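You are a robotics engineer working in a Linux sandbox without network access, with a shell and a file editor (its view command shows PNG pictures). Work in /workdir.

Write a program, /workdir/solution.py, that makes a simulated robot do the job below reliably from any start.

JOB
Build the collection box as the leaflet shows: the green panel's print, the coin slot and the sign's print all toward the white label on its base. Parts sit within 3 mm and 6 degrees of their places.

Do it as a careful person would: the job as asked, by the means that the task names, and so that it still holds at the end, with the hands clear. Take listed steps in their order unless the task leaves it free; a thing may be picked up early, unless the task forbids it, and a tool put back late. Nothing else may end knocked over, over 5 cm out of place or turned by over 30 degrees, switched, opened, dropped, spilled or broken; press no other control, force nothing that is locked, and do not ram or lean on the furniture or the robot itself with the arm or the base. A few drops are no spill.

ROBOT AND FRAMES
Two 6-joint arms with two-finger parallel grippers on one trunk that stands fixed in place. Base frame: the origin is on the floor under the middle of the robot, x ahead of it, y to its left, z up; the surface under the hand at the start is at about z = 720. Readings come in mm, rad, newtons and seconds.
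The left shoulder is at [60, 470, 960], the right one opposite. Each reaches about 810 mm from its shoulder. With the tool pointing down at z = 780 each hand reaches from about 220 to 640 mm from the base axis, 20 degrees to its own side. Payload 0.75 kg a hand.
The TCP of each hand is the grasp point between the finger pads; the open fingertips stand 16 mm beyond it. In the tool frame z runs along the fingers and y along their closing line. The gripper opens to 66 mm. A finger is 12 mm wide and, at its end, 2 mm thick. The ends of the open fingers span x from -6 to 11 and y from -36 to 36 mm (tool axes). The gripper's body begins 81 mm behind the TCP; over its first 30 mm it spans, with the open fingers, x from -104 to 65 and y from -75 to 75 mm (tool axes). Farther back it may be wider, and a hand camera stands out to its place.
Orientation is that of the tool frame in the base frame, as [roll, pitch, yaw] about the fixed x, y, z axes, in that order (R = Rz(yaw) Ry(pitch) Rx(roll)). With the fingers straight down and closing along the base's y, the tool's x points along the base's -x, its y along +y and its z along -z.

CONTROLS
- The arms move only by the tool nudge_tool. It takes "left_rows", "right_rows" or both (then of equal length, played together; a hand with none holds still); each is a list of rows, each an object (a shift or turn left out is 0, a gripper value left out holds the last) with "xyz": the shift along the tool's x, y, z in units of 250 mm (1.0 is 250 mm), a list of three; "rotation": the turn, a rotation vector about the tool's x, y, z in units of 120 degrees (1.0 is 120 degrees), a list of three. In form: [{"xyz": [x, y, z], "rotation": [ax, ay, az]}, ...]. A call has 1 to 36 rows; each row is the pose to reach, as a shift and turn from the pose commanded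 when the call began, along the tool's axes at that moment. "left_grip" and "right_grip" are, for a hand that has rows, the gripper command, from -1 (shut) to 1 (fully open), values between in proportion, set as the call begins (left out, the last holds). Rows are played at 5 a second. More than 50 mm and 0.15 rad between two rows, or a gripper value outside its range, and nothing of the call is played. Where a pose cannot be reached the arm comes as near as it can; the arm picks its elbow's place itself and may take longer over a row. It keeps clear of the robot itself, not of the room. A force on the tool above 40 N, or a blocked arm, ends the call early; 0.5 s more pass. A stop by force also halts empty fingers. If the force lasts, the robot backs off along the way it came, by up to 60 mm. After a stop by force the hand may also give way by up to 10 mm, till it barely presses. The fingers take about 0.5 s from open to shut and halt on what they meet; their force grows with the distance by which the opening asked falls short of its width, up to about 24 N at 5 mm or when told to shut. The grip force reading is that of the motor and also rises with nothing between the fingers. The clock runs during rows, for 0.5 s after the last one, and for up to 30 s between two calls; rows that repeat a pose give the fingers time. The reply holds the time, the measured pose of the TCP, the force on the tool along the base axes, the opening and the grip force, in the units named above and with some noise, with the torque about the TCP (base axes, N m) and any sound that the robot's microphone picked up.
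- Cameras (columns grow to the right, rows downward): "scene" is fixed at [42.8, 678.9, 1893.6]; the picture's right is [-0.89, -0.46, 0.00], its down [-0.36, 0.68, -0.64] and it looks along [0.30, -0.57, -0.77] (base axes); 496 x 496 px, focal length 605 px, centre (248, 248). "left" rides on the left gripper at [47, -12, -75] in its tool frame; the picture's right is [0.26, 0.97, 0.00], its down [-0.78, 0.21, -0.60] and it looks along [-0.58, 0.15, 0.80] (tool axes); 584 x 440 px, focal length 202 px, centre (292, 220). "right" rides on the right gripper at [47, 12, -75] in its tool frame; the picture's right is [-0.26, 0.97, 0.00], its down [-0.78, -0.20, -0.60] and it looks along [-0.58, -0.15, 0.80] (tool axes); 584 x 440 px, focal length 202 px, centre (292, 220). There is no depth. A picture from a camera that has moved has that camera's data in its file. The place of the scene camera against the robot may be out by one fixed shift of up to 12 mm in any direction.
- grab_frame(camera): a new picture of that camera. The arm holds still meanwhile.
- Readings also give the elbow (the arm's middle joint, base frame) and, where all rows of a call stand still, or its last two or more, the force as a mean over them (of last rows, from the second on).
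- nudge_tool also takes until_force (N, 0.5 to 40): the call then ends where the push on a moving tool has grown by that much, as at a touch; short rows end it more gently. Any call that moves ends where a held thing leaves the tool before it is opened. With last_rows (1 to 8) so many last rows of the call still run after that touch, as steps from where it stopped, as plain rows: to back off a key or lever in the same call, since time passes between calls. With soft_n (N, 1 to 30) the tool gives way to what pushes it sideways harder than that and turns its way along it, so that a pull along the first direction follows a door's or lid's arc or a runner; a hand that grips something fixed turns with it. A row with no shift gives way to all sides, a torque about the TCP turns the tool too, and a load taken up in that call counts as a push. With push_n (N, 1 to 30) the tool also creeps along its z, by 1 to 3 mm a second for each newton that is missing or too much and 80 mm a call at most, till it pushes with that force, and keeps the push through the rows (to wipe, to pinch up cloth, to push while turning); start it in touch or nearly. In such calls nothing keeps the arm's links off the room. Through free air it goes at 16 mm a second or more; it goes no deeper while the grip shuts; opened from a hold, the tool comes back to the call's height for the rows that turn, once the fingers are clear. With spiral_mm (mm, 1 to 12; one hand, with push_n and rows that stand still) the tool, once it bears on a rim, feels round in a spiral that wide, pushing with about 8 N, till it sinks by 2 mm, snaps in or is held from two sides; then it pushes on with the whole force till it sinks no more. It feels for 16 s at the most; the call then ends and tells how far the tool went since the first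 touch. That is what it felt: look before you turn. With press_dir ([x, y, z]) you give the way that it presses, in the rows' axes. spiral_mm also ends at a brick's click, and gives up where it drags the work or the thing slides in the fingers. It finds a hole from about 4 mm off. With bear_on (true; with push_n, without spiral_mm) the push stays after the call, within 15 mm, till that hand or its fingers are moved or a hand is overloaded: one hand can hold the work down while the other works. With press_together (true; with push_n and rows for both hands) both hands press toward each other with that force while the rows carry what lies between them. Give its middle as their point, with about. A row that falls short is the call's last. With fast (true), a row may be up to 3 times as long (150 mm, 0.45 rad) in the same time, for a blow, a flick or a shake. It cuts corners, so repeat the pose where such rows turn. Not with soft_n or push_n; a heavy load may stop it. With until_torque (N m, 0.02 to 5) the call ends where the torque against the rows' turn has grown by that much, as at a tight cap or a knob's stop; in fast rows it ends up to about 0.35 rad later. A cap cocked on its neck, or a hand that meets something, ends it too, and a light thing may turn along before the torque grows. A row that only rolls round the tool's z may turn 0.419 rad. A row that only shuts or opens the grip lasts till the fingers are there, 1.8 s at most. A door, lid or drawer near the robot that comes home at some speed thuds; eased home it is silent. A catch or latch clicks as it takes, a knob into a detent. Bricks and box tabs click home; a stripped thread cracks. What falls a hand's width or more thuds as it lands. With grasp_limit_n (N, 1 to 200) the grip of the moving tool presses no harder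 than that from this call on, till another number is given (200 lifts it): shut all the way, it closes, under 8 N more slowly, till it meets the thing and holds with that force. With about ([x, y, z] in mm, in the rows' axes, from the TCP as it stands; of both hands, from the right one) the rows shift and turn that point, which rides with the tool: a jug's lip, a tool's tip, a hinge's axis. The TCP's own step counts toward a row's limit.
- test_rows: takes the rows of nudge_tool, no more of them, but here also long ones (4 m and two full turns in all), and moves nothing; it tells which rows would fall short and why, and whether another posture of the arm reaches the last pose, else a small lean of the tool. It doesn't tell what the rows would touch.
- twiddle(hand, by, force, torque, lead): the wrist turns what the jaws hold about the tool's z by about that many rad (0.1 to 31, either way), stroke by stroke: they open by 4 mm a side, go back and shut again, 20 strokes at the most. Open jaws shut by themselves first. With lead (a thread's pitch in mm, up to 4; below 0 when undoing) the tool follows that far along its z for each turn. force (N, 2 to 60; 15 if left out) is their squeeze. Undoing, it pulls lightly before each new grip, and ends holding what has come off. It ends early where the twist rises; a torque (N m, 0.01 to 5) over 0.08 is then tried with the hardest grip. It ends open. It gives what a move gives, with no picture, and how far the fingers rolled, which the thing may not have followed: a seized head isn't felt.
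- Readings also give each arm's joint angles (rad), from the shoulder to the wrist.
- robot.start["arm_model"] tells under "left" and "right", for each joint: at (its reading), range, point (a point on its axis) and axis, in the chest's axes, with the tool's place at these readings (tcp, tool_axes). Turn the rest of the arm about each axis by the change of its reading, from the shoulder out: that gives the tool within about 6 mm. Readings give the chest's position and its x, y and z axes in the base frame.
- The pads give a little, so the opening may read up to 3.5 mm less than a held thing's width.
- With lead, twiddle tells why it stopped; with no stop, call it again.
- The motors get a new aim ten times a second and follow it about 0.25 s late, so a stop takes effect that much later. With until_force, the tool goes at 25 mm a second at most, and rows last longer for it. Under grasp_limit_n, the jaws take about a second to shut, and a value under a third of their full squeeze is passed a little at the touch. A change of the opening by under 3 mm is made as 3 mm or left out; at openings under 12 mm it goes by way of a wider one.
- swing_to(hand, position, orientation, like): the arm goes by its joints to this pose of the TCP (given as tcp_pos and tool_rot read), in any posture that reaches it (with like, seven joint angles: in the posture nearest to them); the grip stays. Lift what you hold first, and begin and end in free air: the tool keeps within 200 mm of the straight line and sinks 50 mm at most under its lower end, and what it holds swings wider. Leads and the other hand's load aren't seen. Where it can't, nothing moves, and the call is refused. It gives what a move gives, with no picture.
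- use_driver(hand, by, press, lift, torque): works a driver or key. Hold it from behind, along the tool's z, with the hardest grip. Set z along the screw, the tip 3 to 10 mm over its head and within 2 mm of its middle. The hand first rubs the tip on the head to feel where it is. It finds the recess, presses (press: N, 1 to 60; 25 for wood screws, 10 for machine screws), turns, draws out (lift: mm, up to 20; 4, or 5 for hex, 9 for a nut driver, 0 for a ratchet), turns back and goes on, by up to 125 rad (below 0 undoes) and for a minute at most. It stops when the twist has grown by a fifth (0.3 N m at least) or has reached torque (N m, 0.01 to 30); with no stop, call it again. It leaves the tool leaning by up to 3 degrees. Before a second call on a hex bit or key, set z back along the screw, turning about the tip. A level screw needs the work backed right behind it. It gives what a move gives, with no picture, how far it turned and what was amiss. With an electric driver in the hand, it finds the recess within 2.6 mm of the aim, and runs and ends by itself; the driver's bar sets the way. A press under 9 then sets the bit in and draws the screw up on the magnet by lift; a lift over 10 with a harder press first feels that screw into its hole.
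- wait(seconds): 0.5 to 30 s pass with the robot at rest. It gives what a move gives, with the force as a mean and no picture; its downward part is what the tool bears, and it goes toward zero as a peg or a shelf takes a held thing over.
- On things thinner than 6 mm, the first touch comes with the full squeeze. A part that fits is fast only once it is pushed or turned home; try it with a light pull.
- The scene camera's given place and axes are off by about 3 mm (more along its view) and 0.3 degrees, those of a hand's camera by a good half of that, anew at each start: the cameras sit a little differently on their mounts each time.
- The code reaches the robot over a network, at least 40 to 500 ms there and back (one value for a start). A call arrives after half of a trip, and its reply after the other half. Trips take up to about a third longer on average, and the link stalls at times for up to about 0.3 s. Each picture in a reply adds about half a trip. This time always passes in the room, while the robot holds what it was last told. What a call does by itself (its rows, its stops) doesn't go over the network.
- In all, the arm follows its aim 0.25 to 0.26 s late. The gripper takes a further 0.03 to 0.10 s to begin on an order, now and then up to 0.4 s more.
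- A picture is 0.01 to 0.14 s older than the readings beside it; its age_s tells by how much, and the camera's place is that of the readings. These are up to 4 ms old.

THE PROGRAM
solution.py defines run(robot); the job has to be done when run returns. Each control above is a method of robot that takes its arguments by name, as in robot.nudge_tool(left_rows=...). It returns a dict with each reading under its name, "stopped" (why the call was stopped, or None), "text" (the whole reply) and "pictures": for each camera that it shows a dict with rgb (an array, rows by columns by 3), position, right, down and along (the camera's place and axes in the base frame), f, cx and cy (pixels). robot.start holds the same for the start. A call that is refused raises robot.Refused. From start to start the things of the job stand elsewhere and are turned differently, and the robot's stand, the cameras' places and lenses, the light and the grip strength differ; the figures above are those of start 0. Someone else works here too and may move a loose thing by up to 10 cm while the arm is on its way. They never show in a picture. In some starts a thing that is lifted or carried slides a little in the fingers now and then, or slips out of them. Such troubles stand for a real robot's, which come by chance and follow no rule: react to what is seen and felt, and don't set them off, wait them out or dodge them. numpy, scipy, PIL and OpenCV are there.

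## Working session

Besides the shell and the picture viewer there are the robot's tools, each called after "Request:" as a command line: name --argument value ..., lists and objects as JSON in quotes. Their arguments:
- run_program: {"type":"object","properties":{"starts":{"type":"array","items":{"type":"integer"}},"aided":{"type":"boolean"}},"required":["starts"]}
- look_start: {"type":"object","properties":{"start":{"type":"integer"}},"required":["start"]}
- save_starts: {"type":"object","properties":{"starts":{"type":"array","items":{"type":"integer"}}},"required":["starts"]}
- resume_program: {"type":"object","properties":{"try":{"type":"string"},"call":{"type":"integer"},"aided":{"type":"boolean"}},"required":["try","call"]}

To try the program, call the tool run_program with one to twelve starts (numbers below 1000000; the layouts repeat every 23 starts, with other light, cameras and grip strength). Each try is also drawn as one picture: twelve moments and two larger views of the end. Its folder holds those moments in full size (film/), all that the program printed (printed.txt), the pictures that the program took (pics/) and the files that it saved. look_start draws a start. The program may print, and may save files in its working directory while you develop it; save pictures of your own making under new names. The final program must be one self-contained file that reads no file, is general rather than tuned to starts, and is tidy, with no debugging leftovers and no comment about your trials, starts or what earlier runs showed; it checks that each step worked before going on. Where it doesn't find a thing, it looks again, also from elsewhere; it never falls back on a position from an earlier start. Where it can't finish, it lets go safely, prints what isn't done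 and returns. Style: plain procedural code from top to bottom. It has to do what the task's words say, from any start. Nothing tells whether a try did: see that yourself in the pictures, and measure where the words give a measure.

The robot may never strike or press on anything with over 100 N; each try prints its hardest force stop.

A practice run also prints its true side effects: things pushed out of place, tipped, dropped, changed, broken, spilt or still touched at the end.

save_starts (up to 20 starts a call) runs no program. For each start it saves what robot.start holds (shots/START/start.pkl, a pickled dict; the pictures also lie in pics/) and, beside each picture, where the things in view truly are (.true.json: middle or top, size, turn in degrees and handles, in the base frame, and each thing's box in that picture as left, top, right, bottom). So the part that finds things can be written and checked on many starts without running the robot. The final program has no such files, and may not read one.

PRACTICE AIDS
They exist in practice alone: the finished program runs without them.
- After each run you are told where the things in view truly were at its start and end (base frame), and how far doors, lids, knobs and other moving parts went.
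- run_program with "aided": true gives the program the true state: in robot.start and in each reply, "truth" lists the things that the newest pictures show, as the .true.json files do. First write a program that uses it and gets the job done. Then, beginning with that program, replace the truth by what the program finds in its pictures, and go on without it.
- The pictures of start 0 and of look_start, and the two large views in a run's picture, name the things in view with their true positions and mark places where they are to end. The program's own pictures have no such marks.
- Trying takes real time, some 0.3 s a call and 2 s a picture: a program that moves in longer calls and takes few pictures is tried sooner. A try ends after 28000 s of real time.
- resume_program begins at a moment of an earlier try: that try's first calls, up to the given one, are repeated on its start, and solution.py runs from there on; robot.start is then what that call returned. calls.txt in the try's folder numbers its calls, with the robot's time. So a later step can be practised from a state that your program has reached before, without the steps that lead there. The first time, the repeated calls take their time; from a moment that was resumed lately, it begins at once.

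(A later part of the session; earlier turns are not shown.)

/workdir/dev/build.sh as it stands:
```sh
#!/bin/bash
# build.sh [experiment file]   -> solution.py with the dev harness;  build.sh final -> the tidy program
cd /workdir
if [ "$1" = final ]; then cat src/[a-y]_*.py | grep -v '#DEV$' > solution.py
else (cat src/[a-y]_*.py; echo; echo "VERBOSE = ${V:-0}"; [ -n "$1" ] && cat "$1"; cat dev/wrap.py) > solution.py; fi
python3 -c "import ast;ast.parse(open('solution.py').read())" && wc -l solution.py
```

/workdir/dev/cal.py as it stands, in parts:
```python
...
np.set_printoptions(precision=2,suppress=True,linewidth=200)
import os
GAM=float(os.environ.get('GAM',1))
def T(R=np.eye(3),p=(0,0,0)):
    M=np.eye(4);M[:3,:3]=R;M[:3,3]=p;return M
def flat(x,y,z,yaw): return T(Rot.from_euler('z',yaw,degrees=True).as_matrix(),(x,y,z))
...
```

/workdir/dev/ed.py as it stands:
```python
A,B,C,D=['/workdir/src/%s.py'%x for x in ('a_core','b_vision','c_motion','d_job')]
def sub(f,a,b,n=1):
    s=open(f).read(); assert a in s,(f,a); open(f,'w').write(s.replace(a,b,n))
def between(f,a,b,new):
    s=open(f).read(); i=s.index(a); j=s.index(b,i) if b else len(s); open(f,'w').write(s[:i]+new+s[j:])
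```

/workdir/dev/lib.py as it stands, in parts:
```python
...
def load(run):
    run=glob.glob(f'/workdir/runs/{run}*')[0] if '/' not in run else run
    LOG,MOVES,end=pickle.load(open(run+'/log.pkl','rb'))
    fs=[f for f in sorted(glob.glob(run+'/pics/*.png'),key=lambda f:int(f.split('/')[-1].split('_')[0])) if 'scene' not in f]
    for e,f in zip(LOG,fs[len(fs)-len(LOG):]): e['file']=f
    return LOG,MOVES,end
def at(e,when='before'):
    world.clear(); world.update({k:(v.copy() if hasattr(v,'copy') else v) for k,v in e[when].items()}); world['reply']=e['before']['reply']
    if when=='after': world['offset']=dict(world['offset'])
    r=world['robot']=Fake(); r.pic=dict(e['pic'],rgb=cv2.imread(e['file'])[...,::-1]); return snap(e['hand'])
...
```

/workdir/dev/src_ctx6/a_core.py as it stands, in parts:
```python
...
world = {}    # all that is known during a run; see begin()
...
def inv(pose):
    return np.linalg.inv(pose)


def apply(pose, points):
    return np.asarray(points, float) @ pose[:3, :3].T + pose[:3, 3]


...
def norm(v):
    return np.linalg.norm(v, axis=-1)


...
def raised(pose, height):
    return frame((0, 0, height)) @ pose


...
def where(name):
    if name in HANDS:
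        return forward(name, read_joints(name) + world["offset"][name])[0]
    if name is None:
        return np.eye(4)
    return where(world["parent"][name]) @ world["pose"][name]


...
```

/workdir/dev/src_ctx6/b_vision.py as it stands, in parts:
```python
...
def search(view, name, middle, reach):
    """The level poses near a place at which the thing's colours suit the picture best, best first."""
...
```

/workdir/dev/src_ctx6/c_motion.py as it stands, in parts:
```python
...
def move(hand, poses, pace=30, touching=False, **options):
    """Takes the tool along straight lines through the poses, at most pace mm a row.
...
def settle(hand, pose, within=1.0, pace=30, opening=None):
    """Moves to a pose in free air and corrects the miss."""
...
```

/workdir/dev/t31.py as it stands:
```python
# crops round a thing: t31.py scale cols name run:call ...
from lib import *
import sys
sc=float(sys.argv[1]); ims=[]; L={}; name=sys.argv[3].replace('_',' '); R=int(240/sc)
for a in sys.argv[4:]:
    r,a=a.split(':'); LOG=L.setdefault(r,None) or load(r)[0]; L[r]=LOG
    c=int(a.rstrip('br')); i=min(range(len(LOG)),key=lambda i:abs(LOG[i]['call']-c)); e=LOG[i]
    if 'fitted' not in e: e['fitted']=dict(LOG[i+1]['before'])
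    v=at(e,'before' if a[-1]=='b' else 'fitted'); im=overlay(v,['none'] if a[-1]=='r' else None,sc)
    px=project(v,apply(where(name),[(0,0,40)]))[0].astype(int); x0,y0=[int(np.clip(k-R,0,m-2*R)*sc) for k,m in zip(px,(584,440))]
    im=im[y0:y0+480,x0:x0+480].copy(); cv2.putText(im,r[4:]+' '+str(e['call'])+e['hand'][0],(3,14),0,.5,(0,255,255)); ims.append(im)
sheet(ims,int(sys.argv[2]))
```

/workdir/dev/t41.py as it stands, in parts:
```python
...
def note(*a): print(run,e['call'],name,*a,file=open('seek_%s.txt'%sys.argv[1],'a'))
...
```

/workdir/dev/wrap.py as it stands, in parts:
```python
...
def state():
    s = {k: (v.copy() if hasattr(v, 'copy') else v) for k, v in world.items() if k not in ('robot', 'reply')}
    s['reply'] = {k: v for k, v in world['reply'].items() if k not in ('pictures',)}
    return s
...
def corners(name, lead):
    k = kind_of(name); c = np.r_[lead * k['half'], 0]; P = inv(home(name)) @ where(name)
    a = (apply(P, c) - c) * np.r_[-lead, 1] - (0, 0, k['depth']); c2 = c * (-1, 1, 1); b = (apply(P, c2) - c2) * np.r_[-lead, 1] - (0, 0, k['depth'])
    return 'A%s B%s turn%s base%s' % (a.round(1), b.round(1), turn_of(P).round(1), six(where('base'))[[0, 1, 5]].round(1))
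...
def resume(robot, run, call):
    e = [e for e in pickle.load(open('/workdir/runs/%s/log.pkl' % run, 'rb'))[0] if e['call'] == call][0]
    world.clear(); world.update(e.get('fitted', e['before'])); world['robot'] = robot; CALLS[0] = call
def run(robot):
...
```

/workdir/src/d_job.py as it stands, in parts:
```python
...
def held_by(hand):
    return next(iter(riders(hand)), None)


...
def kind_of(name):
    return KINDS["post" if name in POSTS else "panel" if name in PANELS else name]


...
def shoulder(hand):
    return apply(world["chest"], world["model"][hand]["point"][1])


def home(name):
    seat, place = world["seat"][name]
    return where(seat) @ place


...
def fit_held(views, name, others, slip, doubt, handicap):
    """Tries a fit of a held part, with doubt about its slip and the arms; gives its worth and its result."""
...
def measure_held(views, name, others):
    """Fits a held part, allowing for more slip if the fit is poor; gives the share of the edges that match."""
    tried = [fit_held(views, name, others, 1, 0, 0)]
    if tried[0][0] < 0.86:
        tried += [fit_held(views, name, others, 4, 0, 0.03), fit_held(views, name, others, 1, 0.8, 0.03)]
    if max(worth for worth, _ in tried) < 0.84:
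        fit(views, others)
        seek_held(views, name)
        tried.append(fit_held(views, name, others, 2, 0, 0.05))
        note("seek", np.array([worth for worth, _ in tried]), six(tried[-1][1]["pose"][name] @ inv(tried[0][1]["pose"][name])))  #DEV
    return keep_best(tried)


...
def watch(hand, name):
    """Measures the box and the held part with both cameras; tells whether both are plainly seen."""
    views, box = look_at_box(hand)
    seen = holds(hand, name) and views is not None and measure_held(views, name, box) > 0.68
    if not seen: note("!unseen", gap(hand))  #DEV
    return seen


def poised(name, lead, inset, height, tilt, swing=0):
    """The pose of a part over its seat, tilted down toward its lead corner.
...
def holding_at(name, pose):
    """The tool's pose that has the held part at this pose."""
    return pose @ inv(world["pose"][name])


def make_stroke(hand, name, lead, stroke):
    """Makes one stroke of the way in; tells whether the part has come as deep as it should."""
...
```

```bash
cd /workdir/dev && cat > t44.py <<'E'
# panel strokes: y inset of both ends after each stroke
import sys,glob,re,numpy as np
for f in sorted(sum([glob.glob('/workdir/runs/%s*/trace.txt'%a) for a in sys.argv[1:]],[])):
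    cur=None; out=''
    for l in open(f):
        w=l.split()
        if len(w)<4: continue
        if ' grip ' in l: cur=w[2] if w[3] in('pane','panel') else None
        if not cur: continue
        if w[2]=='hover': out+='\n  %s %s %s '%(f.split('/')[-2][9:],cur[:3],''.join('-' if '-' in x else '+' for x in re.search(r'\[(.*?)\]',l).group(1).split()))
        if w[2]=='stroke':
            A,B,T=[[float(x) for x in s.split()] for s in re.findall(r'\[(.*?)\]',l)[:3]]
            out+='| %.0f,%.0f,%.0f %.0f,%.0f '%(A[0],A[1],A[2],B[1],B[2])
    print(out,end='')
E
python3 t44.py 019 022
```

```text
  108 bac +- | 0,-2,-5 -3,3 | -2,0,-11 1,-6 | -1,0,-101 0,-101 
  108 fir -- | 2,-0,-8 -1,2 | -1,-2,-11 -1,-7 | 2,0,-100 -0,-99 
  108 sec -- | 2,-1,-4 -2,5 | 1,-2,-10 -2,-6 | 0,0,-100 0,-100 
  108 fro +- | 1,-3,-6 -4,4 | -1,-2,-14 -1,-7 | -0,-1,-100 -1,-100 
  200 bac +- | 0,-3,-7 -4,1 | -2,-4,-13 -4,-8 | 1,-1,-101 0,-97 
  200 fir -- | 1,-0,-5 -1,3 | -3,-0,-12 -0,-8 | 2,0,-101 0,-98 
  200 sec -- | 0,-2,-6 -3,3 | -3,-2,-12 -2,-9 | 6,0,-103 0,-94 
  200 fro +- | 1,-2,-8 -2,3 | -4,-1,-12 -0,-8 | -1,-0,-100 -1,-100 
  206 bac +- | 1,-1,-4 -1,5 | -3,-1,-12 0,-8 | 1,0,-99 1,-98 
  206 fir -- | -1,-1,-2 -1,7 | 0,-1,-3 -1,6 | -2,-1,-9 -1,-4 | -2,-1,-98 -0,-101 
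  206 sec -- | 2,-0,-5 -0,4 | -1,-0,-11 -1,-6 | -0,0,-99 0,-100 
  206 fro +- | 0,-3,-6 -3,3 | 6,-2,-7 -3,3 | 0,-2,-12 -1,-7 | -1,-0,-99 0,-99 
  208 bac +- | 0,-1,-5 -1,3 | -1,0,-10 1,-6 | 1,1,-98 1,-98 
  208 fir -- | 2,-2,-4 -2,5 | -2,-1,-9 -1,-5 | -0,-0,-100 -0,-100 
  208 sec -- | 1,-1,-7 -2,3 | -3,-2,-12 -2,-9 | 2,0,-101 -0,-98 
  208 fro +- | -0,-2,-8 -2,2 | -5,-1,-13 -0,-10 | -0,-0,-101 -0,-100 
  210 bac +- | -0,-2,-5 -2,4 | -1,-3,-11 -3,-6 | 0,0,-100 0,-98 
  210 fir -- | 2,-1,-5 -1,4 | -1,0,-11 1,-7 | -1,-1,-99 -1,-100 
  210 sec -- | 1,-1,-6 -2,4 | -2,-2,-12 -2,-8 | -0,-0,-99 -1,-100 
  210 fro +- | 0,-2,-5 -3,4 | -3,-3,-12 -3,-8 | -3,1,-100 0,-103 
  212 bac +- | 1,-1,-6 -1,4 | -0,-2,-10 -1,-6 | 1,-0,-100 0,-97 
  212 fir -- | -0,-4,-8 -5,1 | -3,-1,-13 1,-9 | -2,-1,-100 -1,-101 
  212 sec -- | -0,-2,-6 -2,3 | -2,-0,-11 -0,-7 | 0,0,-100 0,-99 
  212 fro +- | 2,-4,-7 -5,2 | -2,-3,-12 -3,-7 | 3,-1,-99 -1,-96 
  213 bac +- | -1,-1,-5 -2,4 | -2,1,-12 1,-8 | -1,0,-102 1,-102 
  213 fir -- | 1,-4,-7 -5,2 | -2,-0,-12 -0,-8 | -1,-1,-100 -1,-100 
  213 sec -- | 0,-2,-6 -2,1 | -2,-1,-13 -0,-8 | -0,0,-99 0,-99 
  213 fro +- | 2,-2,-5 -3,4 | -4,-2,-12 -3,-9 | -2,0,-98 -0,-100 
  215 bac +- | -1,-3,-6 -4,2 | -5,0,-12 0,-8 | -2,-0,-100 1,-103 
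  215 fir -- | -1,-3,-6 -3,2 | -2,-2,-12 -2,-6 | -2,-1,-101 -1,-102 
  215 sec -- | 0,-0,-5 -1,3 | -1,-0,-11 -0,-7 | 0,-0,-100 -0,-100 
  215 fro +- | 2,-1,-6 -1,3 | -2,-1,-13 -1,-9 | 2,-0,-100 -0,-97 
  215 fro +- | 2,-2,-5 -3,6 | -2,-3,-12 -3,-8 | 2,-1,-99 -0,-99 
  104 bac +- | -2,-3,-7 -3,1 | -4,-1,-13 -1,-9 | 4,1,-101 1,-96 
  104 fir -- | -0,-1,-5 -1,4 | -2,-1,-11 -1,-6 | -1,-0,-100 -1,-101 
  104 sec -- | 1,-2,-4 -3,4 | -2,-2,-13 -1,-8 | -0,-0,-99 -1,-100 
  104 fro +- | 2,-1,-6 -1,4 | -1,-2,-13 -1,-9 | -3,0,-99 -1,-102 
  204 bac +- | -0,-1,-4 -2,4 | -3,-1,-10 -0,-7 | -0,0,-99 0,-98 
  204 fir -- | 1,-1,-3 -1,6 | 0,2,-3 1,1 | 2,1,-4 1,1 
  204 fir -- | 0,-2,-6 -2,3 | -1,-1,-13 -1,-9 | 1,-0,-100 -0,-99 
  204 sec -- | 1,-3,-6 -4,4 | 1,-2,-12 -2,-7 | -0,-0,-98 -1,-100 
  204 fro +- | -2,-1,-6 -1,2 | -3,-2,-13 -2,-8 | -2,0,-100 -0,-100 
  205 bac +- | 1,-0,-5 -0,4 | -0,-1,-10 -1,-5 | -2,-0,-101 -0,-101 
  205 fir -- | 1,-3,-7 -3,2 | -1,-2,-15 -2,-9 | -1,-1,-100 -0,-102 
  205 sec -- | 1,-2,-6 -3,4 | -3,-1,-11 -1,-8 | 0,-0,-100 -0,-99 
  205 fro +- | 2,-2,-6 -2,3 | -2,-2,-13 -2,-9 | 0,-0,-98 -0,-98 
  217 bac +- | 2,-0,-1 -2,9 | 3,-1,-1 -2,8 
  217 bac +- | 3,-2,-3 -3,6 | 3,-3,-3 -4,7 
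  217 bac +- | 1,-0,-6 0,2 | -2,-0,-11 0,-7 | -2,1,-100 1,-103 
  217 fir -- | -1,-2,-3 -2,5 | -2,2,-11 2,-6 | -1,-1,-99 -1,-100 
  217 sec -- | 0,-3,-6 -3,3 | -3,-0,-12 1,-8 | 1,0,-100 -0,-98 
  217 fro +- | -0,-3,-6 -4,3 | -2,-2,-13 -3,-10 | -1,-0,-98 0,-100 
  220 bac +- | -1,-2,-6 -3,3 | -2,2,-12 3,-8 | -2,-0,-102 -0,-103 
  220 fir -- | -1,-2,-5 -2,3 | -2,1,-9 1,-4 | -3,-1,-10 0,-6 | -3,-2,-100 -2,-104 
  220 sec -- | -0,-1,-6 -2,2 | -2,-1,-12 0,-8 | -0,-0,-99 -0,-100 
  220 fro +- | 0,-3,-4 -3,4 | -2,-2,-11 -2,-7 | 2,-0,-99 -0,-97 
  221 bac +- | 2,-2,-5 -3,4 | 3,-1,-4 -1,4 | -1,-2,-11 -2,-5 | 0,-0,-99 0,-97 
  221 fir -- | 2,-3,-4 -3,6 | -1,1,-12 1,-5 | -0,-1,-100 -0,-101 
  221 sec -- | 0,-2,-5 -2,4 | -2,-1,-11 -1,-7 | 0,-1,-100 -0,-98 
  221 fro +- | 1,-6,-6 -7,2 | -3,-3,-8 -2,-8 | 0,-5,-13 -5,-9 
  222 bac +- | -1,-2,-7 -2,1 | -3,0,-11 1,-7 | -2,-0,-100 -0,-102 
  222 fir -- | -1,1,-2 1,7 | 2,0,-4 -0,6 | -0,0,-10 -0,-4 | -2,0,-99 0,-102 
  222 sec -- | 0,-1,-6 -2,3 | -3,-2,-12 -2,-9 | -2,0,-99 0,-100 
  222 fro +- | 1,-2,-5 -2,4 | -2,-2,-12 -2,-8 | -3,0,-101 0,-103 
  233 bac +- | 3,-0,-3 -1,7 | 2,-1,-4 -2,5 | -1,-1,-10 -1,-6 | 1,1,-99 0,-98 
  233 fir -- | -1,-3,-4 -3,4 | -5,1,-10 2,-7 | -2,-1,-99 -1,-101 
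  233 sec -- | -0,-3,-7 -3,2 | -3,-4,-12 -5,-8 | 4,-1,-101 -7,-96 
  233 sec -- | 2,-2,-6 -2,3 | -2,-4,-12 -5,-8 | 2,-2,-102 -8,-98 
  233 fro +- | 2,-1,-5 -2,6 | -1,-2,-14 -2,-9 | -0,-0,-100 -0,-100 
  235 bac +- | 3,-2,-4 -2,6 | 4,-1,-3 -1,3 | 1,-1,-12 -1,-7 | 1,0,-100 0,-99 
  235 fir -- | 0,-1,-5 -1,4 | -3,0,-10 1,-6 | -1,-0,-100 0,-101 
  235 sec -- | 1,-1,-6 -1,3 | -1,-1,-10 -1,-6 | 1,-1,-101 -0,-99 
  235 fro +- | 1,-2,-7 -2,2 | -2,-1,-12 -0,-10 | 0,0,-101 -0,-100 
  236 bac +- | -1,-3,-5 -3,4 | -2,-0,-14 -1,-9 | -1,-0,-102 1,-103 
  236 fir -- | 1,-3,-5 -4,3 | -2,0,-13 2,-8 | -1,-0,-100 -0,-100 
  236 sec -- | -0,-3,-6 -3,2 | -2,-1,-14 0,-9 | -0,0,-100 -1,-100 
  236 fro +- | 2,-3,-6 -4,3 | -1,-2,-13 -2,-8 | -1,-0,-99 -0,-99 
```

```bash
cd /workdir/dev && cat x4.py; cat x5.py
```

```text
def run(robot):
    q = np.array(robot.start["right_joint angles"])
    best = None
    for r, c in (("019_start208", 201), ("019_start215", 183), ("019_start206", 177)):
        e = [e for e in pickle.load(open('/workdir/runs/%s/log.pkl' % r, 'rb'))[0] if e['call'] == c][0]
        d = norm(np.array(e['before']['reply']["right_joint angles"]) - q)
        if best is None or d < best[0]: best = (d, r, c)
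    resume(robot, *best[1:])
    hand, name = "right", "post 4"
    lead = np.sign(apply(inv(home(name)), shoulder(hand))[:2])
    V = [[(0, 2.5, -2.5, 1), (2, -3.5, -2.5, 1), (2.5, -3, -4.5, 0.7)],
         [(0, 2.5, -2.5, 1), (1.5, 2.5, -2.5, 1), (2, -1.5, -2.5, 1), (2.5, -1.5, -4.5, .7)],
         [(0, 2.5, -2.5, 1), (1.5, 2.5, -2.5, 1), (1.5, -1, -3, 1), (1.5, -2, -6, 1), (2, -1, -6, .7)],
         [(0, 2.5, -3.5, 1.4), (1, 2.5, -3.5, 1.4), (1.5, -2, -3.5, 1.4), (2, -2, -6, 1)],
         [(0, 3, -5, 1), (0, -2, -6, 1), (1.5, -1, -6, .7)]]
    stand_by("left", 0)
    move(hand, [holding_at(name, poised(name, lead, 2.5, clear_height() - home(name)[2, 3] - 16, 1))])
    for trial in range(40):
        k = trial % 5; tilt = V[k][0][3]
        move(hand, [holding_at(name, poised(name, lead, 2.5, 30, tilt))], 10)
        settle(hand, holding_at(name, poised(name, lead, 2.5, 9, tilt)), 1.5, 10)
        if not watch(hand, name): continue
        settle(hand, holding_at(name, poised(name, lead, V[k][0][1], 3, tilt)), 0.9, 3)
        h = corners(name, lead)[:18]
        move(hand, [pressing(hand, holding_at(name, poised(name, lead, *step)), force) for force, *step in V[k]], 2, touching=True)
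        watch(hand, name)
        note("V%d" % k, h, corners(name, lead))
        move(hand, [raised(where(hand), 20)], 6, touching=True)


def run(robot):
    resume(robot, "019_start210", 441)
    assume("sign", *world["seat"]["sign"], SEATED)
    for trial in range(6):
        if is_home("left", "sign"):
            note("!upright, again")
        note("!result", install("left", "sign"))
```

```bash
cd /workdir/dev && python3 - <<'E'
from ed import *
sub(D,'if max(worth for worth, _ in tried) < 0.84:','if max(worth for worth, _ in tried) < 0.82:')
sub(D,'tried.append(fit_held(views, name, others, 2, 0, 0.05))','tried.append(fit_held(views, name, others, 2, 0, 0.07))')
E
for r in 022_start233 022_start204 022_start217 022_start221 022_start235; do grep -n "hover\| grip " ../runs/$r/trace.txt | grep -A1 "pane" | awk '{printf "%s %s %s; ", $1,$3,$4}'; echo; done
cat > x6.py <<'E'


POINTS = (("022_start233", 309), ("022_start204", 252), ("022_start217", 206), ("022_start235", 359), ("019_start200", 213))
def run(robot):
    q = np.array(robot.start["right_joint angles"])
    best = None
    for r, c in POINTS:
        e = min(pickle.load(open('/workdir/runs/%s/log.pkl' % r, 'rb'))[0], key=lambda e: abs(e['call'] - c))
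        d = norm(np.array(e['before']['reply']["right_joint angles"]) - q)
        if best is None or d < best[0]: best = (d, r, e['call'])
    resume(robot, *best[1:])
    hand = "right"; name = held_by(hand)
    lead = np.sign(apply(inv(home(name)), shoulder(hand))[:2])
    V = [[(0, (-2.5, 0), -6, 1, -1), (0, (-2.5, 0), -11.5, 1, -1), (1, (-2.5, -7), -11, 1, 5), (0.5, (-1, -1), -11, 0.5)],
         [(0, (-2.5, 0), -6, 1, -1), (0, (-2.5, 0), -11.5, 1, -1), (1, (-2.5, -4), -11, 0.9, 2), (1, (-2.5, -5), -11, 0.7, 3), (0.5, (-1, 0), -11, 0.5)],
         [(0, (-2.5, 0), -6, 1, -2), (0, (-2.5, 0), -11.5, 1, -2), (0.5, (-2.5, -2), -12, 0.9, 4), (0.5, (-2.5, 1), -12, 0.7, -3), (0.5, (-1, 0), -11, 0.5)]]
    way = kind_of(name)["way"]; inset = way[0][0][1]
    for trial in range(21):
        k = trial % 3
        move(hand, [holding_at(name, poised(name, lead, inset, 25, 1))], 10)
        settle(hand, holding_at(name, poised(name, lead, inset, 9, 1)), 1.5, 10)
        if not watch(hand, name): continue
        settle(hand, holding_at(name, poised(name, lead, inset, 3, 1)), 0.9, 3)
        ok = any(make_stroke(hand, name, lead, way[0]) for _ in range(2)); a = corners(name, lead).split(' turn')[0]
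        b = c = ''
        if ok:
            ok = make_stroke(hand, name, lead, V[k]); b = corners(name, lead).split(' turn')[0]
        if ok:
            ok = make_stroke(hand, name, lead, [(0.5, 0, -18, 0), (0.5, 0, -32, 0)]); c = corners(name, lead).split(' turn')[0]
        note("V%d" % k, ok, a, '|', b, '|', c)
        move(hand, [raised(where(hand), 5 + 844 - where(name)[2, 3])], 6, touching=True)
E
./build.sh dev/x6.py; python3 - <<'E'
import pickle
for r,lo,hi in (("022_start233",305,314),("022_start204",246,262),("022_start217",198,212),("022_start235",352,366),("019_start200",207,220)):
    print(r,[(e['call'],e['hand'][0],'fitted' in e) for e in pickle.load(open('/workdir/runs/%s/log.pkl'%r,'rb'))[0] if lo<=e['call']<=hi])
E
```

```text
167:196 back panel; 189:227 hover [; 218:246 first pane; 242:271 hover [-1.; 268:287 second pane; 294:314 hover [-1.; 323:330 second pane; 344:356 hover [-1.; 372:376 front panel; 390:403 hover [; 
143:194 back panel; 159:219 hover [; 175:235 first pane; 189:260 hover [-1.; --  ; 228:297 second pane; 246:321 hover [-1.; 270:340 front panel; 396:363 hover [; 
149:189 back panel; 161:212 hover [; --  ; 209:268 first pane; 228:295 hover [-1.; 245:311 second pane; 261:337 hover [-1.; 282:356 front panel; 404:380 hover [; 
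198:197 back panel; 222:225 hover [; 257:244 first pane; 281:269 hover [-1.; 311:285 second pane; 339:316 hover [-1.; 371:336 front panel; 689:363 hover [; 
601:200 back panel; 615:233 hover [; 633:252 first pane; 647:280 hover [-1.; 662:296 second pane; 676:324 hover [-1.; 697:343 front panel; 716:364 hover [; 
1356 solution.py
022_start233 [(305, 'r', True), (306, 'l', True), (308, 'r', True), (309, 'l', True), (312, 'r', True), (313, 'l', True)]
022_start204 [(249, 'r', True), (250, 'l', True), (252, 'r', True), (253, 'l', True), (255, 'r', True), (256, 'l', True), (262, 'r', True)]
022_start217 [(202, 'r', True), (203, 'l', True), (205, 'r', True), (206, 'l', True), (210, 'r', True), (211, 'l', True)]
022_start235 [(355, 'r', True), (356, 'l', True), (358, 'r', True), (359, 'l', True), (362, 'r', True), (363, 'l', True), (366, 'r', True)]
019_start200 [(210, 'r', True), (211, 'l', True), (213, 'r', True), (214, 'l', True), (216, 'r', True), (217, 'l', True)]
```

```bash
cd /workdir/dev && sed -i 's/^POINTS = .*/POINTS = (("022_start233", 309), ("022_start204", 253), ("022_start217", 206), ("022_start235", 359), ("019_start200", 214))/' x6.py && ./build.sh dev/x6.py
```

```text
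1356 solution.py
```

Request:
resume_program --try "022_start233" --call 309 --aided true

```text
start 233: the program ran to its end; ended at 1161 s after 368 calls; force stops 0; side effects: alms left is still touched; picture: runs/023_start233/film.png
truly, at the start (base frame, mm): collection box base middle [449.0, -66.0, 732.0], turned -69.0 degrees; grooved post middle [359.0, -291.0, 784.0], turned 88.0 degrees; grooved post middle [357.0, -351.0, 784.0], turned 178.0 degrees; grooved post middle [355.0, -411.0, 784.0], turned 88.0 degrees; grooved post middle [353.0, -471.0, 784.0], turned -2.0 degrees; front panel middle [463.0, -269.0, 775.0], turned -97.0 degrees; side pane middle [449.0, -392.0, 775.0], turned -97.0 degrees; back panel middle [552.0, -279.0, 775.0], turned -97.0 degrees; side pane middle [534.0, -402.0, 775.0], turned -97.0 degrees; slotted lid middle [370.0, 129.0, 738.0], turned -71.0 degrees; egg-shaped sign middle [501.0, 319.0, 776.0], turned -79.0 degrees; post block middle [356.0, -381.0, 733.0], turned -92.0 degrees; cross arm middle [490.0, -600.0, 771.0], turned 0.0 degrees; panel block middle [498.0, -335.0, 730.0], turned -97.0 degrees; branch stand middle [490.0, -600.0, 759.0], turned -90.0 degrees; candelabrum stem middle [420.0, -685.0, 772.0], turned -90.0 degrees
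truly, at the end (base frame, mm): collection box base middle [356.0, -56.0, 732.0], turned -91.0 degrees; grooved post middle [308.0, -103.0, 786.0], turned -2.0 degrees; grooved post middle [404.0, -104.0, 786.0], turned 89.0 degrees; grooved post middle [309.0, -7.0, 786.0], turned -91.0 degrees; grooved post middle [405.0, -8.0, 786.0], turned 179.0 degrees; front panel middle [462.0, -269.0, 775.0], turned -96.0 degrees; side pane middle [357.0, -5.0, 793.0], turned 0.0 degrees; back panel middle [407.0, -55.0, 793.0], turned -91.0 degrees; side pane middle [355.0, -107.0, 894.0], turned 0.0 degrees; slotted lid middle [370.0, 129.0, 738.0], turned -71.0 degrees; egg-shaped sign middle [501.0, 319.0, 776.0], turned -79.0 degrees; panel block middle [498.0, -336.0, 730.0], turned -96.0 degrees; post block middle [354.0, -382.0, 733.0], turned -92.0 degrees; sign block middle [503.0, 319.0, 729.0], turned -79.0 degrees; rooster cart leaflet middle [721.0, -270.0, 853.0], turned 90.0 degrees
```

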